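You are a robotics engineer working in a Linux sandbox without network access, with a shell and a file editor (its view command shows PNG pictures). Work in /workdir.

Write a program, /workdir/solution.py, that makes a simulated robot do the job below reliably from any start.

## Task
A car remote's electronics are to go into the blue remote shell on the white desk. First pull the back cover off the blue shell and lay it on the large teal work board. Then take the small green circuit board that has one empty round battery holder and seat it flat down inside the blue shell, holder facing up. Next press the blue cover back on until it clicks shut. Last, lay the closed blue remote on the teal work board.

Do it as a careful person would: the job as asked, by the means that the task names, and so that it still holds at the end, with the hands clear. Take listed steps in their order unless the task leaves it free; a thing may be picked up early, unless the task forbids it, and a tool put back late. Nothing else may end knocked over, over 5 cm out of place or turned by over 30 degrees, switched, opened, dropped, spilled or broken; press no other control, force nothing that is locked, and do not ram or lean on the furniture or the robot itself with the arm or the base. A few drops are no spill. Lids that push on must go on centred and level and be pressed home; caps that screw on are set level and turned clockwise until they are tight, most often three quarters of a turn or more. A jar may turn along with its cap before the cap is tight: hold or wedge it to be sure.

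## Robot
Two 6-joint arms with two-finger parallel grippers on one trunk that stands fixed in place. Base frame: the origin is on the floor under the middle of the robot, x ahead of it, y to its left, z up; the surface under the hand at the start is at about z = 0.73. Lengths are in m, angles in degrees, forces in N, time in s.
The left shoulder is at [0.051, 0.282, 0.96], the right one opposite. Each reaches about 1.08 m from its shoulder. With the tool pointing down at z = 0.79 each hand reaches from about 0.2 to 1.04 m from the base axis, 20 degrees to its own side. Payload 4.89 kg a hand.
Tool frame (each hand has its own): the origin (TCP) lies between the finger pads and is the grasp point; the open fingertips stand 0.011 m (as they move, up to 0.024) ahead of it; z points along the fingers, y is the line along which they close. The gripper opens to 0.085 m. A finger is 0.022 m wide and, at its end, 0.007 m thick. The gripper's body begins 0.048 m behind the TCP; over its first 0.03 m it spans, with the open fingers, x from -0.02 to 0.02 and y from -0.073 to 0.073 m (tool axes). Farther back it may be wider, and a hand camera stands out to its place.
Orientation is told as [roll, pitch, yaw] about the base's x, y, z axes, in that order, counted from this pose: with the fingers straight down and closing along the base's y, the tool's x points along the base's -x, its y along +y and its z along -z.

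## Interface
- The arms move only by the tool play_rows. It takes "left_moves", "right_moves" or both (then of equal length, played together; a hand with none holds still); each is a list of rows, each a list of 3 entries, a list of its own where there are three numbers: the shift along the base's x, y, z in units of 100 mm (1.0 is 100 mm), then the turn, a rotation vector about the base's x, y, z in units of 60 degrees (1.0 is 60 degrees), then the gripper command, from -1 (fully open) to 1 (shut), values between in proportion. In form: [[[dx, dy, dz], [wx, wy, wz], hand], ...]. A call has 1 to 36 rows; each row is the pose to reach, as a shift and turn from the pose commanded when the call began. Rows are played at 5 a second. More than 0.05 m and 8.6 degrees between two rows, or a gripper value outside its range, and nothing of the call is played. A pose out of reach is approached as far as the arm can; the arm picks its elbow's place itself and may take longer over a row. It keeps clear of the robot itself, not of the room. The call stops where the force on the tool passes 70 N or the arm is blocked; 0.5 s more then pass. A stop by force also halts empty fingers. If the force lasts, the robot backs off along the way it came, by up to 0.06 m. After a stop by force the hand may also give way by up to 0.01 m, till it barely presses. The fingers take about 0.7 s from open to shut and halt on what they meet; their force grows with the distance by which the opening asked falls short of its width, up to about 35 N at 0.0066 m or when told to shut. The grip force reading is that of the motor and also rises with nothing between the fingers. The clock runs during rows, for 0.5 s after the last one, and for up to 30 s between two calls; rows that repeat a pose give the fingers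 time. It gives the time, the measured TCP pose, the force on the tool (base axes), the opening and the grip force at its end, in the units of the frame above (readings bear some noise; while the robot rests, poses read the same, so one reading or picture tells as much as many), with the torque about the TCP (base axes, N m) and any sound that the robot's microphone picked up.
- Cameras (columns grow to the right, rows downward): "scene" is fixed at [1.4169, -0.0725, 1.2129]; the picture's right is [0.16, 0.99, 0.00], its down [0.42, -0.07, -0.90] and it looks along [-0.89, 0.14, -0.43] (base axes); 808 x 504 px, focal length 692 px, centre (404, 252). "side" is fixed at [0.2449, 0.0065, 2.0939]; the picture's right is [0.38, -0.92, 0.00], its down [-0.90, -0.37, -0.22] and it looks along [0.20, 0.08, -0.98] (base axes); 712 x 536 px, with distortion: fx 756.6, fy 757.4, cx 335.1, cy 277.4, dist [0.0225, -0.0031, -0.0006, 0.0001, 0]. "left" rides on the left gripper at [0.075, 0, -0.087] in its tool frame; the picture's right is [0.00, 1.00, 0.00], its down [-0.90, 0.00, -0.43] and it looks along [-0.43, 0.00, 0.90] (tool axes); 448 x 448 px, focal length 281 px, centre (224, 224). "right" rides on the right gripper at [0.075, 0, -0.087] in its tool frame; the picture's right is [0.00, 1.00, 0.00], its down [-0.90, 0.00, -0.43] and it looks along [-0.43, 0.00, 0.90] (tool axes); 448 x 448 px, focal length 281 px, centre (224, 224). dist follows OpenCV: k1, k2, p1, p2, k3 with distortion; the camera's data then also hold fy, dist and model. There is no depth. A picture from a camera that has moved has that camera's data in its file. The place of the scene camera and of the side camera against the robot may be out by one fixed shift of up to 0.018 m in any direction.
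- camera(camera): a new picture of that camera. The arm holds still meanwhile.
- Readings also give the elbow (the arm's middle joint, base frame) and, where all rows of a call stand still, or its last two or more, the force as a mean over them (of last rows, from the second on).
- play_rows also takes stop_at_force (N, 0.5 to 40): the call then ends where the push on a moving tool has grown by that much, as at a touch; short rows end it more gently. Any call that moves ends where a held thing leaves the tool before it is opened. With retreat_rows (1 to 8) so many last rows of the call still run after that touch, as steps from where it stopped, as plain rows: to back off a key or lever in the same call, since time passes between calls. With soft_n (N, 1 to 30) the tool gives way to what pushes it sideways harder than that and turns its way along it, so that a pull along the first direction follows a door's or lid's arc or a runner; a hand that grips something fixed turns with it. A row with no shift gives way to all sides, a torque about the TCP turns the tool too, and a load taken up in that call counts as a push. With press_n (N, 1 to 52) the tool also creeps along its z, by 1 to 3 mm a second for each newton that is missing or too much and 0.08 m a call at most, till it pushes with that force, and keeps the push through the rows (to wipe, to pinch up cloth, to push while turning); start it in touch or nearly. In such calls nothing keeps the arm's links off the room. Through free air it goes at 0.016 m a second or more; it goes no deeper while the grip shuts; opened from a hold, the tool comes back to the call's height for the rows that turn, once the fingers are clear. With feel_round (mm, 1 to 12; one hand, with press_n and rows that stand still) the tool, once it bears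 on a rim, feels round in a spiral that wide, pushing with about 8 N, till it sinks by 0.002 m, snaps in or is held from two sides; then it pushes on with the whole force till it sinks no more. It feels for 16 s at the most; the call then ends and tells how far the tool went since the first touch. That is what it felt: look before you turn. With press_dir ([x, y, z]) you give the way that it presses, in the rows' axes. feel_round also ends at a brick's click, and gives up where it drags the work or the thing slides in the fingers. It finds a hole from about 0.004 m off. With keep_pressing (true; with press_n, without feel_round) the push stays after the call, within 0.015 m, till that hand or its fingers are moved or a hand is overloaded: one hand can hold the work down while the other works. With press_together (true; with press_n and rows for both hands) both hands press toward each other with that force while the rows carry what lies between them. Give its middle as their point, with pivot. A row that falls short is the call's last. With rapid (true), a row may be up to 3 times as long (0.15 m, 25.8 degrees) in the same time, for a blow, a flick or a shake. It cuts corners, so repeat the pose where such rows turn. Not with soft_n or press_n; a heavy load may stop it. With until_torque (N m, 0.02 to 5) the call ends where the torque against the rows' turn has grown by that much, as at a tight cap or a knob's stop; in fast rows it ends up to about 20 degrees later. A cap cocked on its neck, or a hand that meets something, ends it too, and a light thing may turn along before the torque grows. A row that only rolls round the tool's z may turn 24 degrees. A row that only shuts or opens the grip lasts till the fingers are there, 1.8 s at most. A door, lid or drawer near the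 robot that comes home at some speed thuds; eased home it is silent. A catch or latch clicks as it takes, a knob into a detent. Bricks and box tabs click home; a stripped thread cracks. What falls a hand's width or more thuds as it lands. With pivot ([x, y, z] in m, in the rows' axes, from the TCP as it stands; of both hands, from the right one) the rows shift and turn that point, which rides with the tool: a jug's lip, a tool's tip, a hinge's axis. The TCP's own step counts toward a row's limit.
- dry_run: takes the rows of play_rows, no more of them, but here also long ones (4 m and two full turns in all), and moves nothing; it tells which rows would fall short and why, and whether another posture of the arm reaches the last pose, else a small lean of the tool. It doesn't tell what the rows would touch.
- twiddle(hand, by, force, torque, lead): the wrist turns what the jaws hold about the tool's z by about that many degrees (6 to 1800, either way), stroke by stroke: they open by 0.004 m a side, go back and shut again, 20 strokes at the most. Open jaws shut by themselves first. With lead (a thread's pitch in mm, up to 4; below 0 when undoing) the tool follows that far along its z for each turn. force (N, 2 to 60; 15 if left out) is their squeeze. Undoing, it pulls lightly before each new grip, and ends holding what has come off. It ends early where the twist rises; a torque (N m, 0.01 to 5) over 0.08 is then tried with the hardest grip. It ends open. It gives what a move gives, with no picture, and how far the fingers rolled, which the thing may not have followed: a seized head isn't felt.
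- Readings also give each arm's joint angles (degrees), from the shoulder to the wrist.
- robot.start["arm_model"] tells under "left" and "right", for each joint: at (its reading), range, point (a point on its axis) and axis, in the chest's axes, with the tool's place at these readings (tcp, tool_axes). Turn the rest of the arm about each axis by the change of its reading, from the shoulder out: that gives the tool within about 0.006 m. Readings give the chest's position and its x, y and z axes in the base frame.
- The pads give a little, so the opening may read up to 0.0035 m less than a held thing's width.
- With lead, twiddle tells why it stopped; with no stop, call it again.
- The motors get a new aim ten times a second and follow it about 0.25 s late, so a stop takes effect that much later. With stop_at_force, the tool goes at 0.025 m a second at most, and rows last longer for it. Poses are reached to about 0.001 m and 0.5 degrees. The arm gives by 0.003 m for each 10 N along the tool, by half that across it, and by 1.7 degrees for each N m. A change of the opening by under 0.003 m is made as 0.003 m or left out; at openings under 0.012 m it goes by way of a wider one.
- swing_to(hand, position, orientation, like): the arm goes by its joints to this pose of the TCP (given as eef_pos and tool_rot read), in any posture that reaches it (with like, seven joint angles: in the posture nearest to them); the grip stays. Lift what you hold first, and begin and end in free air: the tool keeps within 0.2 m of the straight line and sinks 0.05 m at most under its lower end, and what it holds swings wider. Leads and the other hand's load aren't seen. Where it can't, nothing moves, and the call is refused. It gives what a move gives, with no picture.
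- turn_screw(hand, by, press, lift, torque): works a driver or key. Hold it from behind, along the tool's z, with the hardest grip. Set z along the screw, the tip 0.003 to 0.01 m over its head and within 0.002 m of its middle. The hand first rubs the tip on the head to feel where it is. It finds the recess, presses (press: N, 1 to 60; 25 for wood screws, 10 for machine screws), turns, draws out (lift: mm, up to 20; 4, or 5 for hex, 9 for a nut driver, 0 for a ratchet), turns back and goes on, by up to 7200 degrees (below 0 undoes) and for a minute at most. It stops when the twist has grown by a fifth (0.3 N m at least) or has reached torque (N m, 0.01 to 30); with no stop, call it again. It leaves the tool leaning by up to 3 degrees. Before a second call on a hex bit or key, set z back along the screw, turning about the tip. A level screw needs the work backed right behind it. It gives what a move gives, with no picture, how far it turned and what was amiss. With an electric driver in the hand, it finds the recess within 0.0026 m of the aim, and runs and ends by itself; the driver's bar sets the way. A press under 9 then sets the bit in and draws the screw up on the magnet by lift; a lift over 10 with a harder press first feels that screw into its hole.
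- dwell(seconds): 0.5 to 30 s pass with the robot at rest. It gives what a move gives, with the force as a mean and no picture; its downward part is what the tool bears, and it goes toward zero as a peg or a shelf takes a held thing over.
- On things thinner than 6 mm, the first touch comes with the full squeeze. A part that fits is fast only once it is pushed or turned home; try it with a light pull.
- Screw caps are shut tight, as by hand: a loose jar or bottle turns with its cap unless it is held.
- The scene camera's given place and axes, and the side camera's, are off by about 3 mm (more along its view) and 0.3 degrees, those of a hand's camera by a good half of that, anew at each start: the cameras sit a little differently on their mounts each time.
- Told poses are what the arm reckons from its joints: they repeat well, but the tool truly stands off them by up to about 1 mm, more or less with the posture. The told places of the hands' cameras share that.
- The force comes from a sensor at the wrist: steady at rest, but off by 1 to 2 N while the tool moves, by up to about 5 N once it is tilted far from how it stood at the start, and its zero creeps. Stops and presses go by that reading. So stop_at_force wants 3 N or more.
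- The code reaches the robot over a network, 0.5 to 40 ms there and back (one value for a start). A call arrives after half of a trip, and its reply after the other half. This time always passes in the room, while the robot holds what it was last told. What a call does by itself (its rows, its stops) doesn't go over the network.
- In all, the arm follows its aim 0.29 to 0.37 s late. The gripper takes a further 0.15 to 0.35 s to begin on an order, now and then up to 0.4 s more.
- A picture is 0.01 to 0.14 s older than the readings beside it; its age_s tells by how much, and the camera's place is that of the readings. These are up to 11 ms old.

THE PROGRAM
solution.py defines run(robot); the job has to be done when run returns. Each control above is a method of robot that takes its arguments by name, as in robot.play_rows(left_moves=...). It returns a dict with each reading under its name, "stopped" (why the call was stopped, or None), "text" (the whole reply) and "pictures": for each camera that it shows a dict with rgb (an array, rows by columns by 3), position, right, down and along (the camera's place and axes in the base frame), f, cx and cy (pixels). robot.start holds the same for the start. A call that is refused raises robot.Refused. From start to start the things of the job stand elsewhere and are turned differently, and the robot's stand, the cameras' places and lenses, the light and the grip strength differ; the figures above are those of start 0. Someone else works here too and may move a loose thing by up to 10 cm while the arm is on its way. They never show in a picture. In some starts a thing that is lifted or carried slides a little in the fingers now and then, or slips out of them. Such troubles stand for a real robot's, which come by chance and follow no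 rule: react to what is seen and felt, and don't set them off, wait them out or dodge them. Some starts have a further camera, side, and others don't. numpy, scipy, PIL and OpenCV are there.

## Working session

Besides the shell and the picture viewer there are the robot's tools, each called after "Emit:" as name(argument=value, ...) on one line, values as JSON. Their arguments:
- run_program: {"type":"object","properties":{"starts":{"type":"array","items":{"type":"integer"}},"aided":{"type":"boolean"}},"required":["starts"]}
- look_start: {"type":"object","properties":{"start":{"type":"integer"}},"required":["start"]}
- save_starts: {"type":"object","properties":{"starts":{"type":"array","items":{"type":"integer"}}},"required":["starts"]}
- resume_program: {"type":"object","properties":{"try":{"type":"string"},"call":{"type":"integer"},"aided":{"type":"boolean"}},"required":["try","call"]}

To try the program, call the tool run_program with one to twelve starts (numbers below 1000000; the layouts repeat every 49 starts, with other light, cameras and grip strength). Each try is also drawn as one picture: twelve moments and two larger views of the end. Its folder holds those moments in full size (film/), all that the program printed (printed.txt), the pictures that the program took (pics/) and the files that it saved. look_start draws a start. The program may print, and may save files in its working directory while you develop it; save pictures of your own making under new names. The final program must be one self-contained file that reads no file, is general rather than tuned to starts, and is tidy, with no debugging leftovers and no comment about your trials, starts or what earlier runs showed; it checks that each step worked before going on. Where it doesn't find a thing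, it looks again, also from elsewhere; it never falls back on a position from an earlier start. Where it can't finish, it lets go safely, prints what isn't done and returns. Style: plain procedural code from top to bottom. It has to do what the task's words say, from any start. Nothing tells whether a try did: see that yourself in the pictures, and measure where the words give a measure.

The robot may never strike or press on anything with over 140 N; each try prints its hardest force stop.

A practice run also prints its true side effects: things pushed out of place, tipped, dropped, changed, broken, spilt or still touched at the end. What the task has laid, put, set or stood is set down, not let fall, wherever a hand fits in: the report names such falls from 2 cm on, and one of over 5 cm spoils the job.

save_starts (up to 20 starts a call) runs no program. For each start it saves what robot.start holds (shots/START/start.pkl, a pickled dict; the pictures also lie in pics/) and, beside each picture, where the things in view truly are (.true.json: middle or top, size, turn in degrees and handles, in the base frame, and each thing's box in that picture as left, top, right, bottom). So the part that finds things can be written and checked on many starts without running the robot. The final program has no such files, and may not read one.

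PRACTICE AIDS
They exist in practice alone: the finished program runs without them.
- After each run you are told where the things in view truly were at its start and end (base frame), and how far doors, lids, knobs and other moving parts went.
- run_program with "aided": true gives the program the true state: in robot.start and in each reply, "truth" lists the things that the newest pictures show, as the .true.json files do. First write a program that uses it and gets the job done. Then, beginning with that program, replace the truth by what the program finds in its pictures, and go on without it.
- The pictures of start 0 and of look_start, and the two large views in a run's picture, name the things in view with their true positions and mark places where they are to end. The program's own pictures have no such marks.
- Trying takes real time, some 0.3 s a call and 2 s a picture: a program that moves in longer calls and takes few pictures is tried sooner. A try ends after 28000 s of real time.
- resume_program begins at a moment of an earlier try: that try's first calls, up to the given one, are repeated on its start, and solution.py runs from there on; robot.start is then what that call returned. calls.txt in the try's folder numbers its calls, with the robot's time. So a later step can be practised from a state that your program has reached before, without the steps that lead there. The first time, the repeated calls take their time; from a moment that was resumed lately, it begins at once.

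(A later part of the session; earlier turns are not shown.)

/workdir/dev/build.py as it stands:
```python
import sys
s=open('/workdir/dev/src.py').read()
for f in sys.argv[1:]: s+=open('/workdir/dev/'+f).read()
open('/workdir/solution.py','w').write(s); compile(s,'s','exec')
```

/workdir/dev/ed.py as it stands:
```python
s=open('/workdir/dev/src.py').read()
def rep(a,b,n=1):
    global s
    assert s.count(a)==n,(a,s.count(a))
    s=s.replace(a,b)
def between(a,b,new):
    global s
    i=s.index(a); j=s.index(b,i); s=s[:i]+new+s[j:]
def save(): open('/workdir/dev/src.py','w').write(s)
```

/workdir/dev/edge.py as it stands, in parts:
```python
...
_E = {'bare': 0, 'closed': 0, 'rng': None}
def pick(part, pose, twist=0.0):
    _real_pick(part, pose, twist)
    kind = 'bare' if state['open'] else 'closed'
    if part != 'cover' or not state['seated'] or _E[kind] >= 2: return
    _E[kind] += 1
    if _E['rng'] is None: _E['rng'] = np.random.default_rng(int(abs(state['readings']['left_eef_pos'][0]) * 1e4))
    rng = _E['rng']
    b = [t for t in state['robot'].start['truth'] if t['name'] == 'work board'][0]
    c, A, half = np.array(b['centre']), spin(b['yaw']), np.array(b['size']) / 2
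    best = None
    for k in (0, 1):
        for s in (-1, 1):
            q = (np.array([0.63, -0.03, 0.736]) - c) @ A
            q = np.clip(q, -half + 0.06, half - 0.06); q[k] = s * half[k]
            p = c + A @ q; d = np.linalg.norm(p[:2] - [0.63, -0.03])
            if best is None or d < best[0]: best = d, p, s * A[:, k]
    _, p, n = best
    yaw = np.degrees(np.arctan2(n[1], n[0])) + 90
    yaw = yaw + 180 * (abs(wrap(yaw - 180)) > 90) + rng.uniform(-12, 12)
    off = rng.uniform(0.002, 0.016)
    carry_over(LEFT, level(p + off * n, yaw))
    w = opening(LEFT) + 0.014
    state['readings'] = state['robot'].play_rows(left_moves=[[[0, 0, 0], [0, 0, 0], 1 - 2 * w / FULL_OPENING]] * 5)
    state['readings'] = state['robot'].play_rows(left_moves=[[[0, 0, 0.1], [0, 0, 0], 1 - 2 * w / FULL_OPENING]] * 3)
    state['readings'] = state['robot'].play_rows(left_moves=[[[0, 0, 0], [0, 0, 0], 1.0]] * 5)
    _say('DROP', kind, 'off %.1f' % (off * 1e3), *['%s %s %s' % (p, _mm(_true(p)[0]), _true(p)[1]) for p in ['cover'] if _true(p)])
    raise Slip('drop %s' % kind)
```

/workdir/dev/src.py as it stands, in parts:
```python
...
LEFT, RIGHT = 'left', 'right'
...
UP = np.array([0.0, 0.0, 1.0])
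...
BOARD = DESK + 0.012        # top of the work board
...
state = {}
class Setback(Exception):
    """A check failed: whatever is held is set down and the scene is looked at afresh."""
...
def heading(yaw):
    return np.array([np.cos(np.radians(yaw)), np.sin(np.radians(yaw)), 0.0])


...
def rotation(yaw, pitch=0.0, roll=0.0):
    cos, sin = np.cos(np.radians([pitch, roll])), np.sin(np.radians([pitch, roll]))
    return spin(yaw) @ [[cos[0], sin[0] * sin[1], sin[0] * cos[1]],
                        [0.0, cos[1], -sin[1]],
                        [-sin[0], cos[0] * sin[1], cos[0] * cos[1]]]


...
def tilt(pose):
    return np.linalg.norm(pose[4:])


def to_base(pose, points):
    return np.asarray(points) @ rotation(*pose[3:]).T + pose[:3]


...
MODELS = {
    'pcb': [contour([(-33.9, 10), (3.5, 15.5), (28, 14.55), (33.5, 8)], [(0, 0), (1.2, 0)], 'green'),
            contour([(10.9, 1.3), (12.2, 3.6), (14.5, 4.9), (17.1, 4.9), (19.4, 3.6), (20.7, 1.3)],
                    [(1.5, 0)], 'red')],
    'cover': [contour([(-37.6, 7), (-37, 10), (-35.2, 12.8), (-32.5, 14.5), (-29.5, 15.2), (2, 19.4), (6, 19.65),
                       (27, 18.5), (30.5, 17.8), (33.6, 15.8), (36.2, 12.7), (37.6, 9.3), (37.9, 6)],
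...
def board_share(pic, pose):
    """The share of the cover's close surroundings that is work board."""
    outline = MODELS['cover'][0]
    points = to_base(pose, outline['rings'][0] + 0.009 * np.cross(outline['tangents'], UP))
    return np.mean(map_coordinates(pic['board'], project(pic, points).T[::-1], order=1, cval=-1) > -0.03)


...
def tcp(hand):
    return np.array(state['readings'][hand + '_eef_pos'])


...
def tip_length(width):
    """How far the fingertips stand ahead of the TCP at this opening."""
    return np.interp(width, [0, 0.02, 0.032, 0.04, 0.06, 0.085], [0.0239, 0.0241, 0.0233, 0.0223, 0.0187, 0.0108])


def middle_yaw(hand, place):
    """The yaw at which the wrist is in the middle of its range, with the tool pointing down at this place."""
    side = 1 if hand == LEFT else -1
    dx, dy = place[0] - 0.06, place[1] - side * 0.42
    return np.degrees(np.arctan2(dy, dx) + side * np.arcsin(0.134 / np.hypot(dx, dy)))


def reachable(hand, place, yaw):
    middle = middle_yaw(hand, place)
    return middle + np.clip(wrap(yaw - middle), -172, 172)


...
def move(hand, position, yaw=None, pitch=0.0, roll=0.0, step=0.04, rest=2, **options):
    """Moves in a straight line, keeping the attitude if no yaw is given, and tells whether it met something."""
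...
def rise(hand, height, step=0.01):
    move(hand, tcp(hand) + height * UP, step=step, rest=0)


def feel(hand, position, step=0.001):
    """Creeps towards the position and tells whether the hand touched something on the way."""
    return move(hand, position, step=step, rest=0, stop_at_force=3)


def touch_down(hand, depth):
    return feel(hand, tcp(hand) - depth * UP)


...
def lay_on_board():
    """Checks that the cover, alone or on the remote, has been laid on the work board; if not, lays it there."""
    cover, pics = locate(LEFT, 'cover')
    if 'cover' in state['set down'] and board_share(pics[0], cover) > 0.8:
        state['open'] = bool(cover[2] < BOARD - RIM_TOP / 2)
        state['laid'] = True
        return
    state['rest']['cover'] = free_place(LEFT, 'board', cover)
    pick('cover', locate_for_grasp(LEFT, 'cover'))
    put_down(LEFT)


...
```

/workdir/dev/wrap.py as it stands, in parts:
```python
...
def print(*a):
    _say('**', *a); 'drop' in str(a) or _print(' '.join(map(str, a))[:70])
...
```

```bash
cd /workdir/runs; for s in 47 27 22; do echo "=== $s"; sed -n '/DROP/,$p' 032_start$s/log.txt | grep -v -e '  slide' -e ' held ' | sed 's/  */ /g' | cut -c1-170 | uniq -f2 | head -48; done
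```

```text
=== 47
276 p54 DROP bare off 14.9 cover [ 631. 36. 721.3 -173. ] 0
276 p54 ** Setback: drop bare
290 p59 free board [ 731.6 144.1 742. -180. ]
295 p62 grasp cover [ 629.4 34.4 721. -173.1] err [-1.6 -1.6 -0.3 -0.1] tilt 0 shift [-0.6 -3.4 1.7]
311 p63 free desk [ 697. -23.5 730. -180. ]
325 p63 ** Setback: the fingers had no room beside the cover
335 p67 free board [ 729.8 142.7 742. -180. ]
341 p70 grasp cover [ 659.5 8.2 721. -173.2] err [-1.5 -0.8 -0.3 -0.2] tilt 0 shift [-0.6 -3.4 1.7]
360 p71 picked cover [ 659.2 8.4 751.5 -172.7] err [-1.8 0.4 0.2 0.3] tilt 0 w 39.6
376 p74 board 1.00 cover [ 730.1 141.2 732.9 -179.5] err [-0.9 -0.8 -0.4 0.5] tilt 0
381 p77 grasp cover [ 730.2 141.4 733.1 -179.5] err [-0.8 -0.6 -0.2 0.5] tilt 0 shift [-0.6 -3.4 1.7]
400 p78 picked cover [ 730.2 141.4 751.2 -179. ] err [-0.8 -0.6 -0.1 -0. ] tilt 0 w 39.6
404 p80 around True 0.87 [ 0.3 -0.6 6.2 -0.3] z 735.2 [0. 0.] 0
404 p80 sight shell [ 631.2 -91. 729.1 -176.9] err [-0.8 -1. -0.9 0.1] tilt 0
414 p82 placed z 762.5 cover [ 633. -90. 731.3 -177. ] 0 pcb [ 633. -91. 736. -177.] 0 shell [ 633. -90. 730. -177.] 0
431 p85 ['heard: snap'] {'press_n': 16} F [-2.2, 1.6, 11.0]
442 p89 free board [ 730.1 143.1 742. -180. ]
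448 p92 grasp cover [ 631.6 -90.9 729.8 -176.8] err [-1.4 -0.9 -0.5 0.2] tilt 0 shift [-0.6 -3.4 1.7]
467 p93 picked cover [ 631.8 -91.7 760.4 -177.3] err [-0.2 -0.7 -0.9 0.7] tilt 0 w 39.6
475 p93 DROP closed off 12.3 cover [ 630. 38. 743.3 -161. ] 15
475 p93 ** Setback: drop closed
489 p98 free board [ 730.6 142.9 742. -180. ]
494 p101 grasp cover [ 628.7 40.1 736.3 -161.2] T[ 2.3 -12.6] err [-1.3 2.1 -7. -0.2] tilt 15 shift [-0.6 -3.4 1.7]
513 p102 picked cover [ 629.4 32.4 759.1 -161.4] err [-0.6 -0.6 -2.2 -0.4] tilt 3 w 39.6
520 p102 DROP closed off 4.6 cover [ 627. 45. 744.3 -176. ] 23
520 p102 ** Setback: drop closed
534 p107 free board [ 730.4 143.8 742. -180. ]
539 p110 grasp cover [ 625.7 50.3 737.1 -176.6] T[ -2.2 -19.7] err [-1.3 5.3 -7.2 -0.6] tilt 23 shift [-0.6 -3.4 1.7]
558 p111 picked cover [ 627.8 39. 758.7 -176.5] err [-1.2 -1. -2.6 -0.5] tilt 5 w 39.6
573 p114 board 0.92 cover [ 730.9 145. 742. -179.4] err [-1.1 -1. -0.3 0.6] tilt 0
576 p114 ** The closed remote lies on the work board.
=== 27
309 p54 DROP bare off 2.2 cover [642. 68. 736.3 164. ] 20
309 p54 ** Setback: drop bare
323 p59 free board [ 740. 152.8 742. -180. ]
329 p62 grasp cover [644.1 72.9 728.1 163.3] T[ -3.6 -20. ] err [ 2.1 4.9 -8.2 -0.7] tilt 20 shift [ 0.2 -0.7 1.2]
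350 p62 ** Setback: the fingers have no proper hold of the cover
362 p66 free board [ 739.7 156.3 742. -180. ]
378 p72 grasp cover [647.8 77.9 728.8 165.5] T[ -3.2 -22.6] err [ 1.8 4.9 -8.5 -0.5] tilt 23 shift [ 0.3 -0.5 1.2]
396 p73 free desk [ 639.9 -1.3 730. -180. ]
410 p73 ** Setback: the fingers had no room beside the cover
422 p78 free board [ 741.2 156.7 742. -180. ]
438 p84 grasp cover [647.9 73.3 728.2 167. ] T[ -2.5 -20.2] err [ 1.9 4.3 -7.1 0. ] tilt 20 shift [ 0.2 -0.5 1.5]
456 p85 free desk [ 641.3 -5.8 730. -180. ]
471 p85 ** Setback: the fingers had no room beside the cover
483 p90 free board [ 739.7 156.8 742. -180. ]
498 p96 grasp cover [646.3 60.1 721.5 174. ] err [1.3 0.1 0.2 0. ] tilt 0 shift [ 0.2 -0.6 1.4]
515 p97 free desk [ 645.8 -15. 730. -180. ]
530 p97 ** Setback: the fingers had no room beside the cover
540 p101 free board [ 740.2 156. 742. -180. ]
555 p107 grasp cover [646.6 20.5 720.7 173.9] err [ 1.6 0.5 -0.6 -0.1] tilt 0 shift [ 0.2 -0.5 1.2]
575 p108 picked cover [646.4 20.7 751.3 173.9] err [ 1.4 -0.3 0. -0.1] tilt 0 w 39.6
583 p108 DROP bare off 5.0 cover [644. 72. 737.3 166. ] 22
583 p108 ** Setback: drop bare
597 p113 free board [ 741. 157.2 742. -180. ]
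603 p116 grasp cover [645.6 76.8 729.2 165.3] T[ -3.6 -21.7] err [ 1.6 4.8 -8.1 -0.7] tilt 22 shift [ 0.2 -0.5 1.7]
621 p117 free desk [ 633. -2.1 730. -180. ]
635 p117 ** Setback: the fingers had no room beside the cover
647 p122 free board [ 739.7 155.9 742. -180. ]
653 p125 grasp cover [645.2 74.8 728.3 167.3] T[ -2.4 -20.8] err [ 2.2 4.8 -7. -0.7] tilt 21 shift [ 0.2 -0.5 1.7]
672 p126 free desk [ 644.5 -4.7 730. -180. ]
682 p126 ** Setback: stopped in row 15 (left hand): the force on the tool passed its limit at 70 N (the readings are from after the stop); the commanded pose is now the m
693 p130 free board [ 739.5 156.6 742. -180. ]
699 p133 grasp cover [645.7 73.5 727.8 165.5] T[ -2.7 -20.2] err [ 2.7 4.5 -7.5 -0.5] tilt 20 shift [ 0.2 -0.5 1.7]
717 p134 free desk [ 628.2 -3.4 730. -180. ]
731 p134 ** Setback: the fingers had no room beside the cover
736 p135 not measured cover
754 p140 ** Setback: the cover is not to be seen
868 p165 ** Not done: lay the cover on the work board; press the cover on; lay the remote on the work board
=== 22
229 p43 DROP bare off 9.7 cover [625. 46. 736.3 178. ] 22
229 p43 ** Setback: drop bare
243 p48 free board [ 627.9 139.3 742. -180. ]
248 p51 grasp cover [625.1 50.2 727.9 177.7] T[ -2.4 -21.9] err [ 0.1 4.2 -8.4 -0.3] tilt 22 shift [ 0.6 0.3 -1.1]
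267 p52 free desk [ 638.1 -28.7 730. -180. ]
280 p52 ** Setback: the fingers had no room beside the cover
292 p57 free board [ 628.9 141.6 742. -180. ]
298 p60 grasp cover [626.3 47.4 727.5 178.4] T[ -2. -20.1] err [ 0.3 4.4 -7.8 0.4] tilt 20 shift [ 0.6 0.3 -1.1]
316 p61 free desk [ 640.7 -32.1 730. -180. ]
330 p61 ** Setback: the fingers had no room beside the cover
342 p66 free board [ 627.8 140.3 742. -180. ]
347 p69 grasp cover [ 625. 34.4 721.1 -167.5] err [ 1. 0.4 -0.2 -0.5] tilt 0 shift [ 0.6 0.3 -1.1]
364 p70 free desk [ 639.8 -42.1 730. -180. ]
378 p70 ** Setback: the fingers had no room beside the cover
388 p74 free board [ 632.6 141.7 742. -180. ]
394 p77 grasp cover [ 633.1 -5.3 721. -167.5] err [ 1.1 -0.3 -0.3 -0.5] tilt 0 shift [ 0.6 0.3 -1.1]
413 p78 picked cover [ 633.7 -4.7 751.8 -167.5] err [ 0.7 0.3 -0.5 -0.5] tilt 0 w 39.6
421 p78 DROP bare off 7.8 cover [ 620. 37. 721.3 -173. ] 0
421 p78 ** Setback: drop bare
435 p83 free board [ 628. 140.1 742. -180. ]
440 p86 grasp cover [ 620.5 36.9 720.8 -173. ] err [ 0.5 -0.1 -0.5 0. ] tilt 0 shift [ 0.6 0.3 -1.1]
457 p87 free desk [ 632.9 -38.8 730. -180. ]
472 p87 ** Setback: the fingers had no room beside the cover
482 p91 free board [ 629.2 140.8 742. -180. ]
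488 p94 grasp cover [ 626.5 -3. 721.4 -173.1] err [ 0.5 -0. 0.1 -0.1] tilt 0 shift [ 0.6 0.3 -1.1]
508 p95 picked cover [ 626.5 -3.3 751.1 -173.1] err [ 0.5 -0.3 0.8 -0.1] tilt 0 w 39.6
523 p98 board 1.00 cover [ 629.7 141.2 733.3 -179.9] err [ 0.7 0.2 -0. 0.1] tilt 0
528 p101 grasp cover [ 629.7 141. 732.9 -179.9] err [ 0.7 0. -0.4 0.1] tilt 0 shift [ 0.6 0.3 -1.1]
547 p102 picked cover [ 629.6 140.9 751.6 -179.9] err [ 0.6 -0.1 -0.7 0.1] tilt 1 w 39.6
552 p104 around True 0.93 [ 0.5 0.1 6.1 -0.1] z 735.6 [0. 0.] 0
552 p104 sight shell [532.6 -89.8 729.5 179.5] err [ 0.6 0.2 -0.5 0.5] tilt 0
562 p106 placed z 763.0 cover [ 532. -90. 731.3 -180. ] 0 pcb [533. -90. 736. 179.] 0 shell [532. -90. 730. 179.] 0
580 p109 ['heard: snap'] {'press_n': 20} F [-3.2, 2.4, 16.2]
592 p113 free board [ 627.4 140.2 742. -180. ]
597 p116 grasp cover [533.1 -90.2 730. 179.5] err [ 1.1 -0.2 -0.3 0.5] tilt 0 shift [ 0.6 0.3 -1.1]
617 p117 picked cover [ 533. -90.1 759.9 -179.9] err [ 1. -0.1 0.6 0.1] tilt 0 w 39.6
626 p117 DROP closed off 13.8 cover [618. 37. 745.3 156. ] 15
626 p117 ** Setback: drop closed
640 p122 free board [ 628.2 141. 742. -180. ]
646 p125 grasp cover [618.6 40.1 736.9 156.7] T[ -5.7 -15.2] err [ 0.6 3.1 -8.4 0.7] tilt 15 shift [ 0.6 0.3 -1.1]
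665 p126 picked cover [617.4 30.2 760.5 156.4] err [ 0.4 -0.8 -1.8 1.4] tilt 3 w 39.6
672 p126 DROP closed off 5.3 cover [ 622. 47. 747.3 -179. ] 27
672 p126 ** Setback: drop closed
686 p131 free board [ 627.9 141.4 742. -180. ]
692 p134 grasp cover [ 622.8 52.3 734.6 -179.6] T[ -0.9 -15.3] err [ 0.8 5.3 -12.7 -0.6] tilt 27 shift [ 0.6 0.3 -1.1]
702 p135 free desk [ 636.2 -26.2 730. -180. ]
715 p135 ** Setback: the fingers had no room beside the cover
727 p140 free board [ 628. 140.1 742. -180. ]
```

```bash
cd /workdir/runs; for s in 19; do echo "=== $s"; sed -n '/DROP/,$p' 032_start$s/log.txt | grep -v -e '  slide' | sed 's/  */ /g' | cut -c1-170 | uniq -f2 | head -100; done
```

```text
=== 19
305 p62 DROP bare off 10.3 cover [ 631. 24. 721.3 -162. ] 0
305 p62 ** Setback: drop bare
318 p67 free board [ 622.3 125.1 742. -180. ]
324 p70 grasp cover [ 631.9 23.6 720.8 -162.5] err [ 0.9 -0.4 -0.5 -0.5] tilt 0 shift [ 1.7 -1.1 1. ]
340 p71 free desk [ 705.9 -24.9 730. -180. ]
355 p71 ** Setback: the fingers had no room beside the cover
365 p75 free board [ 646.9 129. 742. -180. ]
371 p78 grasp cover [ 664.3 2.6 721. -162.5] err [ 0.3 -0.4 -0.3 -0.5] tilt 0 shift [ 1.7 -1.1 1. ]
391 p79 picked cover [ 664.1 2.6 751. -162.5] err [ 0.1 0.6 -0.3 -0.5] tilt 0 w 39.7
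398 p79 DROP bare off 15.2 cover [ 626. 17. 721.3 -171. ] 0
398 p79 ** Setback: drop bare
412 p84 free board [ 609.6 123.2 742. -180. ]
418 p87 grasp cover [ 626.3 17.2 720.7 -170.8] err [ 0.3 0.2 -0.6 0.2] tilt 0 shift [ 1.7 -1.1 1. ]
434 p88 free desk [ 712.1 -22.1 730. -180. ]
449 p88 ** Setback: the fingers had no room beside the cover
459 p92 free board [ 644.3 128.7 742. -180. ]
465 p95 grasp cover [ 662.6 1.3 720.7 -170.9] err [ 0.6 0.3 -0.6 0.1] tilt 0 shift [ 1.7 -1.1 1. ]
484 p96 picked cover [ 662.7 1.4 751.3 -171.4] err [ 0.7 1.4 0. -0.4] tilt 0 w 39.7
500 p99 board 1.00 cover [ 643.9 127.7 732.9 -179.4] err [ 0.9 -0.3 -0.4 -0.4] tilt 0
505 p102 grasp cover [ 643.9 128. 732.9 -179.4] err [ 0.9 -0. -0.4 -0.4] tilt 0 shift [ 1.7 -1.1 1. ]
524 p103 picked cover [ 643.7 128. 751.1 -179.4] err [ 0.7 -0. -0.2 -0.4] tilt 1 w 39.7
528 p105 around True 1.00 [-0.1 -0.2 6.1 -0.3] z 735.0 [0. 0.] 0
528 p105 sight shell [ 581.4 -39.9 728.9 -180. ] err [ 0.4 0.1 -1.1 0. ] tilt 0
530 p106 held cover [ 581. -40.1 751.6 -180. ] err [ 0. -0.1 -0.7 0. ] tilt 1
532 p107 held cover [ 581.4 -39.4 735. -180. ] err [ 0.4 -0.4 -0.3 0. ] tilt 0
534 p108 held cover [ 581.4 -40.4 734.9 -179.9] err [ 0.4 -0.4 -0.4 0.1] tilt 1
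535 p109 held cover [ 581.2 -39.4 734.8 -179.9] err [ 0.2 -0.4 -0.5 0.1] tilt 1
536 p110 held cover [ 581.2 -40.5 734.9 -179.9] err [ 0.2 -0.5 -0.4 0.1] tilt 0
538 p111 held cover [ 581.3 -39.3 734.8 -179.9] err [ 0.3 -0.3 -0.5 0.1] tilt 1
543 p111 placed z 763.0 cover [ 581. -39. 731.3 -180. ] 0 pcb [581. -39. 736. 179.] 0 shell [ 581. -39. 730. -180.] 0
560 p114 ['heard: snap'] {'press_n': 16} F [-1.6, 2.4, 11.4]
571 p118 free board [ 554.9 115.1 742. -180. ]
577 p121 grasp cover [ 582. -39.2 729.2 -179.7] err [ 1. -0.2 -1.1 0.3] tilt 0 shift [ 1.7 -1.1 1. ]
597 p122 picked cover [ 582.2 -39.4 759.4 -179.7] err [ 1.2 -0.4 -0.9 0.3] tilt 1 w 39.7
605 p122 DROP closed off 14.3 cover [ 620. 24. 730.3 -163. ] 0
605 p122 ** Setback: drop closed
618 p127 free board [ 615.2 121.8 742. -180. ]
624 p130 grasp cover [ 621. 24.1 729.7 -163.1] err [ 1. 0.1 -0.6 -0.1] tilt 0 shift [ 1.7 -1.1 1. ]
644 p131 picked cover [ 621. 23.7 760.4 -163.5] err [ 1. -0.3 -0.9 0.5] tilt 0 w 39.7
651 p131 DROP closed off 9.0 cover [ 619. 29. 744.3 -169. ] 23
651 p131 ** Setback: drop closed
665 p136 free board [ 598.1 122.2 742. -180. ]
670 p139 grasp cover [ 618.7 34.4 736.5 -169.9] T[ -1.4 -16.7] err [-0.3 5.4 -7.8 -0.9] tilt 23 shift [ 1.7 -1.1 1. ]
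692 p139 ** Setback: the fingers have no proper hold of the cover
703 p143 free board [ 607.4 125.7 742. -180. ]
724 p152 grasp cover [ 620.8 36.7 734.1 -172.6] T[ -2.5 -14.1] err [ 0.8 5.7 -11.2 -1.6] tilt 26 shift [ 1.3 -0.6 1. ]
745 p152 ** Setback: the fingers have no proper hold of the cover
756 p156 free board [ 608.5 128.4 742. -180. ]
782 p168 grasp cover [ 622.7 42.6 740.8 -177.5] T[ -2.5 -20.7] err [ 0.7 7.6 -9.5 -0.5] tilt 33 shift [ 1.6 -0.7 5.4]
807 p168 ** Setback: the fingers have no proper hold of the cover
818 p172 free board [ 611.1 128.9 742. -180. ]
833 p178 grasp cover [ 624.8 42.2 740.5 -176.8] T[ -1.9 -19.6] err [-0.2 7.2 -9.8 0.2] tilt 32 shift [ 1.5 -0.7 5.7]
855 p178 ['heard: pop'] {} F [-2.0, 1.6, 15.6]
855 p178 ** Setback: the fingers have no proper hold of the cover
869 p183 free board [ 653.6 142.1 742. -180. ]
887 p189 grasp cover [635.9 27.2 739.7 179.5] T[ -5.1 -40. ] err [-0.1 8.2 -7.6 -0.5] tilt 40 shift [ 1.9 -1.2 6.3]
896 p189 ** Setback: the cover is no longer under the fingers
909 p193 free board [ 650. 145.2 742. -180. ]
926 p199 grasp cover [635.9 28.9 739.4 179.4] T[ -3.7 -38.4] err [-0.1 7.9 -6.9 -0.6] tilt 39 shift [ 2. -1.1 6.3]
944 p200 free desk [ 615.1 -51.5 730. -180. ]
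958 p200 ** Setback: the fingers had no room beside the cover
969 p204 free board [ 524. 111.6 742. -180. ]
984 p210 grasp cover [ 629.3 -9.6 720. -177.1] err [ 0.3 0.4 -1.3 -0.1] tilt 0 shift [ 1.6 -1.1 0.3]
1003 p211 picked cover [ 628.6 -9.6 759.7 -177.6] err [ 0.6 -0.6 -0.6 0.4] tilt 0 w 39.7
1021 p214 board 1.00 cover [ 524.4 111.2 733. -179.8] err [ 0.4 0.2 -0.3 0.2] tilt 0
1026 p217 grasp cover [ 524.2 111.2 732.9 -179.8] err [ 0.2 0.2 -0.4 0.2] tilt 0 shift [ 1.6 -1.1 1.1]
1046 p218 picked cover [ 523.8 111.3 751.6 -179.3] err [-0.2 0.3 -0.7 -0.3] tilt 1 w 39.7
1056 p222 around False 0.98 [-0.4 -0.2 6.2 0.1] z 747.7 [0. 0.] 0
1056 p222 ** Setback: the shell is not as it was left
1074 p225 board 1.00 cover [ 524.3 111.6 732.9 -179.6] err [ 0.3 -0.4 -0.4 0.4] tilt 0
1084 p226 not measured pcb
1102 p230 around False 1.00 [-0.2 -0.3 6.1 0.3] z 746.7 [0. 0.] 0
1106 p233 grasp pcb [626.9 60.4 747.2 175.9] err [-1.1 0.4 -0.8 -0.1] tilt 0 shift [-0.3 -0.2 0.2]
1116 p233 ['heard: click, click'] {} F [0.2, 0.3, 0.9]
1119 p233 ** Setback: the fingers have no proper hold of the circuit board
1127 p236 around False 0.99 [-0. 1. 6.5 -0. ] z 747.5 [0. 0.] 0
1143 p242 grasp pcb [628.2 74.1 747.8 179.6] err [-0.8 0.1 -0.2 -0.4] tilt 0 shift [-0.3 -0.3 0.2]
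1157 p242 ['heard: click, click, click, click'] {} F [0.2, 0.5, 1.3]
1159 p242 ** Setback: the fingers have no proper hold of the circuit board
1168 p245 around False 0.99 [ 0.2 -1. 6.4 0.2] z 748.6 [0. 0.] 0
1183 p251 grasp pcb [628.6 65.8 748.6 179.1] err [-0.4 0.8 0.6 0.1] tilt 0 shift [-0.4 -0.3 1.3]
1194 p251 ['heard: click, click'] {} F [0.0, 0.7, 0.9]
1196 p251 ** Setback: the fingers have no proper hold of the circuit board
1206 p255 around False 0.98 [ 0.3 1. 6.5 -0.1] z 749.1 [0. 0.] 0
1222 p261 grasp pcb [628.7 80.7 748.7 179. ] err [-0.3 0.7 0.7 -0. ] tilt 0 shift [-0.4 -0.2 1.8]
1232 p261 ['heard: click, click'] {} F [0.1, 0.5, 0.9]
1235 p261 ** Setback: the fingers have no proper hold of the circuit board
1244 p264 around False 0.98 [ 0.3 0.9 6.5 -0.1] z 749.9 [0. 0.] 0
1259 p270 grasp pcb [629.1 82.1 749.2 178.4] err [-0.9 0.1 1.2 0.4] tilt 0 shift [-0.4 -0.2 2.1]
1269 p270 ['heard: click, click'] {} F [0.0, 0.5, 0.3]
1271 p270 ** Setback: the fingers have no proper hold of the circuit board
1280 p273 around False 1.00 [-0. -1.1 6.4 0.1] z 749.0 [0. 0.] 0
1295 p279 grasp pcb [628.9 74.9 749.5 178. ] err [-1.1 0.9 1.5 -0. ] tilt 0 shift [-0.1 -0.4 1.9]
1308 p279 ** Setback: the fingers have no proper hold of the circuit board
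1319 p279 ** Not done: seat the circuit board; press the cover on; lay the remote on the work board
```

```bash
cd /workdir/runs; grep -B22 'does not line up' 032_start19/log.txt | grep -v '  slide' | sed 's/  */ /g' | cut -c1-120; echo; python3 - <<'E'
import glob,re,collections
# number of alignment checks per placement, and the sequence of errors
cnt=collections.Counter()
for f in sorted(glob.glob('/workdir/runs/0(29|30|32)*/log.txt'))+sorted(glob.glob('/workdir/runs/029*/log.txt')+glob.glob('/workdir/runs/03[02]*/log.txt')):
    L=open(f).read().splitlines(); seq=None
    for l in L:
        m=re.search(r'(sight shell|held \w+) \[([^\]]*)\]',l)
        if m:
            v=[float(x) for x in m[2].split()]
            if m[1].startswith('sight'): tgt=v; seq=[]
            elif seq is not None: seq.append((round(v[0]-tgt[0],1),round(v[1]-tgt[1],1),round((v[3]-tgt[3]+180)%360-180,1)))
        elif ('placed' in l or 'line up' in l) and seq:
            cnt[len(seq)-1]+=1
            if len(seq)>4: print(f.split('/')[-2],seq[1:])
            seq=None
print(sorted(cnt.items()))
E
```

```text
121 p16 board 1.00 cover [555.2 116. 732.6 179.6] err [ 1.2 0. -0.7 -0.4] tilt 0
153 p29 grasp pcb [ 550.6 -115.7 729.3 -50.4] err [-0.4 0.3 -0.7 -0.4] tilt 0 shift [-0.3 -0.2 0. ]
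164 p30 picked pcb [ 550.7 -115.9 759.1 -50.4] err [-0.3 0.1 -0.9 0.6] tilt 0 w 24.9
174 p32 sight shell [580.1 -39.7 728.8 179.9] err [-0.9 0.3 -1.2 -0.1] tilt 0
176 p33 held pcb [579.7 -39.4 758.9 179.7] err [-0.3 0.6 -0.1 -0.3] tilt 0
178 p34 held pcb [580.5 -40.3 740.4 179.7] err [-0.5 0.7 -0.6 -0.3] tilt 0
180 p35 held pcb [ 580.1 -39.2 740.1 -179.9] err [-0.9 0.8 0.1 0.1] tilt 1
181 p36 held pcb [ 579.5 -39.4 739.2 -179.9] err [-0.5 0.6 -0.8 0.1] tilt 0
182 p37 held pcb [580.5 -40.3 740.4 179.6] err [-0.5 0.7 -0.6 -0.4] tilt 0
184 p38 held pcb [580.6 -39.3 740.2 179.6] err [-0.4 0.7 -0.8 -0.4] tilt 0
185 p39 held pcb [ 579.3 -39.1 740.3 -179.9] err [-0.7 -0.1 -0.7 0.1] tilt 0
186 p40 held pcb [ 580.5 -40.3 739.4 -179.9] err [-0.5 0.7 -0.6 0.1] tilt 0
188 p41 held pcb [ 579.1 -39.5 740.6 -179.9] err [-0.9 0.5 -0.4 0.1] tilt 0
189 p41 ** Setback: the part does not line up with the shell

029_start31 [(-0.4, -0.3, -0.1), (0.6, 0.0, -0.1), (0.6, 0.0, -0.1), (-0.3, -0.1, 0.4)]
029_start31 [(0.3, -0.4, 0.1), (0.3, 0.6, 0.1), (-1.0, 0.3, 0.1), (0.3, -0.6, -0.4), (0.3, -0.3, 0.1)]
030_start41 [(0.4, 0.1, 0.3), (-0.9, 0.1, -0.2), (0.0, -0.6, 0.3), (0.6, 0.2, -0.2), (-0.4, 0.3, 0.3)]
032_start19 [(0.4, -0.6, -0.2), (0.0, 0.5, 0.2), (-0.6, 0.3, 0.2), (0.4, -0.6, -0.3), (0.5, 0.4, -0.3), (-0.8, 0.6, 0.2), (0.4, -0.6, 0.2), (-1.0, 0.2, 0.2)]
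032_start19 [(0.0, 0.5, 0.0), (0.0, -0.5, 0.1), (-0.2, 0.5, 0.1), (-0.2, -0.6, 0.1), (-0.1, 0.6, 0.1)]
[(1, 20), (2, 10), (3, 4), (4, 1), (5, 3), (8, 1)]
```

```bash
cd /workdir/dev; python3 - <<'E'
exec(open('ed.py').read())
rep('''def pick(part, pose, twist=0.0):''','''def push_off_edge(cover):
    """The left fingertips push a cover that leans on the work board's edge down its slope, till it lies flat."""
    normal = rotation(*cover[3:])[:, 2]
    downhill = np.degrees(np.arctan2(normal[1], normal[0]))
    outline = to_base(cover, MODELS['cover'][0]['rings'][0])
    middle = np.append(outline.mean(0)[:2], BOARD + tip_length(0.012))
    reach = ((middle - outline) @ heading(downhill)).max()
    start = middle - (reach + 0.024) * heading(downhill)
    yaw = min((reachable(LEFT, start, downhill + turn) for turn in (0, 180)),
              key=lambda yaw: abs(yaw - middle_yaw(LEFT, start)))
    state['opening'][LEFT] = 0.012
    move(LEFT, start + 0.045 * UP, yaw, step=0.015, rest=5)
    if (feel(LEFT, start + 0.008 * UP, step=0.003) or touch_down(LEFT, 0.012)) and tcp(LEFT)[2] < start[2] + 0.008:
        move(LEFT, tcp(LEFT) + 0.0025 * UP)
        move(LEFT, tcp(LEFT) + (reach + 0.02) * heading(downhill), step=0.002, stop_at_force=8)
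        move(LEFT, tcp(LEFT) - 0.005 * heading(downhill), rest=0)
    rise(LEFT, 0.04)
    raise Setback('the cover leaned on the edge of the work board')


def pick(part, pose, twist=0.0):''')
rep('''    if 'cover' in state['set down'] and board_share(pics[0], cover) > 0.8:
''','''    share = board_share(pics[0], cover)
    if tilt(cover) and share > 0.1:
        push_off_edge(cover)
    if 'cover' in state['set down'] and share > 0.8:
''')
save()
E
python3 build.py wrap.py edge.py
```

```text
(no output)
```

Emit:
run_program(starts=[27,19,22], aided=true)

```text
start 27: the program ran to its end; ended at 915 s after 598 calls; force stops 0; side effects: none; picture: runs/033_start27/film.png
truly, at the start (base frame, m): new remote shell middle [0.637, -0.09, 0.735], turned -180.0 degrees; work board middle [0.616, 0.263, 0.736], turned -7.0 degrees; grey remote's circuit board middle [0.572, -0.16, 0.732], turned -166.0 degrees; blue remote's front shell top [0.63, -0.09, 0.736], turned -180.0 degrees; cell tester button middle [0.721, -0.365, 0.755], slid to -0.0 (shut 0.0, open 0.002); cell tester middle [0.715, -0.365, 0.742], turned -90.0 degrees; signal tester button middle [0.736, -0.275, 0.755], slid to -0.0 (shut 0.0, open 0.002); coin cell middle [0.592, -0.375, 0.736], turned -90.0 degrees; coin cell middle [0.589, -0.345, 0.736], turned -90.0 degrees; signal tester middle [0.73, -0.275, 0.741], turned -90.0 degrees; coin cell middle [0.592, -0.315, 0.736], turned -90.0 degrees; cell tray middle [0.59, -0.345, 0.733], turned 90.0 degrees; remote shell middle [0.657, -0.469, 0.741], turned 176.0 degrees; remote shell middle [0.743, -0.469, 0.741], turned 3.0 degrees; used cell pot middle [0.822, -0.39, 0.753], turned -90.0 degrees; thin coin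 cell middle [0.822, -0.378, 0.735], turned -90.0 degrees
truly, at the end (base frame, m): new remote shell middle [0.746, 0.154, 0.747], turned 178.0 degrees; work board middle [0.616, 0.263, 0.736], turned -7.0 degrees; grey remote's circuit board middle [0.739, 0.154, 0.75], turned 178.0 degrees; blue remote's front shell top [0.739, 0.154, 0.748], turned 178.0 degrees; open plastic bag middle [0.6, 0.405, 0.789]; small plastic bag middle [0.608, 0.298, 0.744]; small plastic bag middle [0.613, 0.215, 0.744]; coin cell middle [0.592, -0.375, 0.736], turned -90.0 degrees; coin cell middle [0.589, -0.345, 0.736], turned -90.0 degrees; cell tray middle [0.59, -0.345, 0.733], turned 90.0 degrees; coin cell middle [0.592, -0.315, 0.736], turned -90.0 degrees; remote shell middle [0.657, -0.469, 0.741], turned 176.0 degrees; spares box latch middle [0.607, -0.585, 0.757], turned to -0.0 degrees (shut 0.0, open 80.0); remote shell middle [0.657, -0.527, 0.741], turned 1.0 degrees; cell tester button middle [0.721, -0.365, 0.755], slid to -0.0 (shut 0.0, open 0.002); cell tester middle [0.715, -0.365, 0.742], turned -90.0 degrees
truly, parts that move: cell tester button slides from 0 (shut) to 2 (open) mm: -0 at the start, -0 to -0 on the way, -0 at the end; signal tester button slides from 0 (shut) to 2 (open) mm: -0 at the start, -0 to -0 on the way, -0 at the end; spares box latch turns from 0 (shut) to 80 (open) degrees: -0 at the start, -0 to -0 on the way, -0 at the end; grey remote cell clip slides from 0 (shut) to 3 (open) mm: -0 at the start, -0 to -0 on the way, -0 at the end; spares box lid turns from 0 (shut) to 175 (open) degrees: -0 at the start, -0 to -0 on the way, -0 at the end
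Setback: the cover leaned on the edge of the work board
Setback: the fingers had no room beside the cover
Setback: the fingers had no room beside the cover
Setback: the cover has slid in the fingers
Setback: the cover slipped out of the fingers
Setback: the cover slipped out of the fingers
Setback: the cover leaned on the edge of the work board
Setback: the cover slipped out of the fingers
Setback: the cover leaned on the edge of the work board
Setback: the cover slipped out of the fingers
The closed remote lies on the work board.

start 19: the program ran to its end; ended at 727 s after 485 calls; force stops 0; side effects: none; picture: runs/033_start19/film.png
truly, at the start (base frame, m): new remote shell middle [0.587, -0.04, 0.735], turned -180.0 degrees; work board middle [0.593, 0.217, 0.736], turned 8.0 degrees; grey remote's circuit board middle [0.551, -0.116, 0.732], turned -50.0 degrees; blue remote's front shell top [0.58, -0.04, 0.736], turned -180.0 degrees; small plastic bag middle [0.563, 0.265, 0.744]; signal tester button middle [0.686, -0.225, 0.755], slid to -0.0 (shut 0.0, open 0.002); small plastic bag middle [0.558, 0.348, 0.744]; bag of spare parts middle [0.75, 0.428, 0.765]; cell tester button middle [0.671, -0.315, 0.755], slid to -0.0 (shut 0.0, open 0.002); signal tester middle [0.68, -0.225, 0.741], turned -90.0 degrees; cell tester middle [0.665, -0.315, 0.742], turned -90.0 degrees; open plastic bag middle [0.55, 0.455, 0.777]; plastic job tag middle [0.682, -0.13, 0.731], turned -94.0 degrees; coin cell middle [0.542, -0.265, 0.736], turned -90.0 degrees; used cell pot middle [0.772, -0.34, 0.753], turned -90.0 degrees; coin cell middle [0.539, -0.295, 0.736], turned -90.0 degrees
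truly, at the end (base frame, m): new remote shell middle [0.609, 0.122, 0.747], turned 180.0 degrees; work board middle [0.593, 0.217, 0.736], turned 8.0 degrees; grey remote's circuit board middle [0.603, 0.121, 0.75], turned 180.0 degrees; blue remote's front shell top [0.602, 0.122, 0.748], turned 180.0 degrees; small plastic bag middle [0.563, 0.265, 0.744]; small plastic bag middle [0.558, 0.348, 0.744]; spares box latch middle [0.557, -0.535, 0.757], turned to -0.0 degrees (shut 0.0, open 80.0); remote shell middle [0.607, -0.419, 0.741], turned 176.0 degrees; coin cell middle [0.542, -0.325, 0.736], turned -90.0 degrees; remote shell middle [0.607, -0.477, 0.741], turned 1.0 degrees; open plastic bag middle [0.55, 0.455, 0.777]; coin cell middle [0.539, -0.295, 0.736], turned -90.0 degrees; cell tray middle [0.54, -0.295, 0.733], turned 90.0 degrees; spares box lid middle [0.65, -0.535, 0.766], turned to -0.0 degrees (shut 0.0, open 175.0); remote shell middle [0.607, -0.535, 0.741], turned -3.0 degrees; remote back cover middle [0.602, 0.122, 0.754], turned 180.0 degrees
truly, parts that move: signal tester button slides from 0 (shut) to 2 (open) mm: -0 at the start, -0 to -0 on the way, -0 at the end; cell tester button slides from 0 (shut) to 2 (open) mm: -0 at the start, -0 to -0 on the way, -0 at the end; spares box latch turns from 0 (shut) to 80 (open) degrees: -0 at the start, -0 to -0 on the way, -0 at the end; spares box lid turns from 0 (shut) to 175 (open) degrees: -0 at the start, -0 to -0 on the way, -0 at the end; grey remote cell clip slides from 0 (shut) to 3 (open) mm: -0 at the start, -0 to -0 on the way, -0 at the end
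Setback: the fingers had no room beside the cover
Setback: the cover leaned on the edge of the work board
Setback: the fingers had no room beside the cover
Setback: the cover leaned on the edge of the work board
Setback: the cover leaned on the edge of the work board
The closed remote lies on the work board.

start 22: the program ran to its end; ended at 719 s after 474 calls; force stops 0; side effects: none; picture: runs/033_start22/film.png
truly, at the start (base frame, m): new remote shell middle [0.537, -0.09, 0.735], turned -180.0 degrees; work board middle [0.481, 0.223, 0.736], turned 5.0 degrees; grey remote's circuit board middle [0.638, -0.05, 0.732], turned 103.0 degrees; blue remote's front shell top [0.53, -0.09, 0.736], turned -180.0 degrees; bag of spare parts middle [0.702, 0.377, 0.767]; open plastic bag middle [0.5, 0.417, 0.786]; small plastic bag middle [0.508, 0.298, 0.744]; signal tester button middle [0.636, -0.275, 0.755], slid to -0.0 (shut 0.0, open 0.002); signal tester middle [0.63, -0.275, 0.741], turned -90.0 degrees; cell tester button middle [0.621, -0.365, 0.755], slid to -0.0 (shut 0.0, open 0.002); small plastic bag middle [0.513, 0.215, 0.744]; cell tester middle [0.615, -0.365, 0.742], turned -90.0 degrees; plastic job tag middle [0.632, -0.18, 0.731], turned -94.0 degrees; plastic job tag middle [0.679, -0.168, 0.731], turned -87.0 degrees; coin cell middle [0.492, -0.315, 0.736], turned -90.0 degrees; tape roll middle [0.892, 0.342, 0.75], turned 90.0 degrees
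truly, at the end (base frame, m): new remote shell middle [0.636, 0.14, 0.747], turned 180.0 degrees; work board middle [0.481, 0.223, 0.736], turned 5.0 degrees; grey remote's circuit board middle [0.63, 0.14, 0.75], turned 180.0 degrees; blue remote's front shell top [0.629, 0.141, 0.748], turned 180.0 degrees; small plastic bag middle [0.508, 0.298, 0.744]; open plastic bag middle [0.5, 0.417, 0.786]; small plastic bag middle [0.513, 0.215, 0.744]; coin cell middle [0.492, -0.375, 0.736], turned -90.0 degrees; remote shell middle [0.557, -0.469, 0.741], turned 176.0 degrees; coin cell middle [0.489, -0.345, 0.736], turned -90.0 degrees; cell tray middle [0.49, -0.345, 0.733], turned 90.0 degrees; cell tester button middle [0.621, -0.365, 0.755], slid to -0.0 (shut 0.0, open 0.002); coin cell middle [0.492, -0.315, 0.736], turned -90.0 degrees; remote shell middle [0.557, -0.527, 0.741], turned 1.0 degrees; cell tester middle [0.615, -0.365, 0.742], turned -90.0 degrees; spares box latch middle [0.507, -0.585, 0.757], turned to -0.0 degrees (shut 0.0, open 80.0)
truly, parts that move: signal tester button slides from 0 (shut) to 2 (open) mm: -0 at the start, -0 to -0 on the way, -0 at the end; cell tester button slides from 0 (shut) to 2 (open) mm: -0 at the start, -0 to -0 on the way, -0 at the end; spares box latch turns from 0 (shut) to 80 (open) degrees: -0 at the start, -0 to -0 on the way, -0 at the end; spares box lid turns from 0 (shut) to 175 (open) degrees: -0 at the start, -0 to -0 on the way, -0 at the end; grey remote cell clip slides from 0 (shut) to 3 (open) mm: -0 at the start, -0 to -0 on the way, -0 at the end
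Setback: the fingers had no room beside the cover
Setback: the cover leaned on the edge of the work board
Setback: the fingers had no room beside the cover
Setback: the cover leaned on the edge of the work board
Setback: the cover leaned on the edge of the work board
The closed remote lies on the work board.
```

```bash
cd /workdir/dev; python3 - <<'E'
exec(open('ed.py').read())
rep("if tilt(cover) and share > 0.1:","if tilt(cover) and 0.1 < share < 0.8:")
save()
e=open('edge.py').read()
e=e.replace("rng.uniform(-12, 12)","rng.uniform(25, 90) * rng.choice([-1, 1])").replace("rng.uniform(0.002, 0.016)","rng.uniform(-0.006, 0.024)")
open('edge2.py','w').write(e)
E
python3 build.py wrap.py edge2.py
```

```text
(no output)
```

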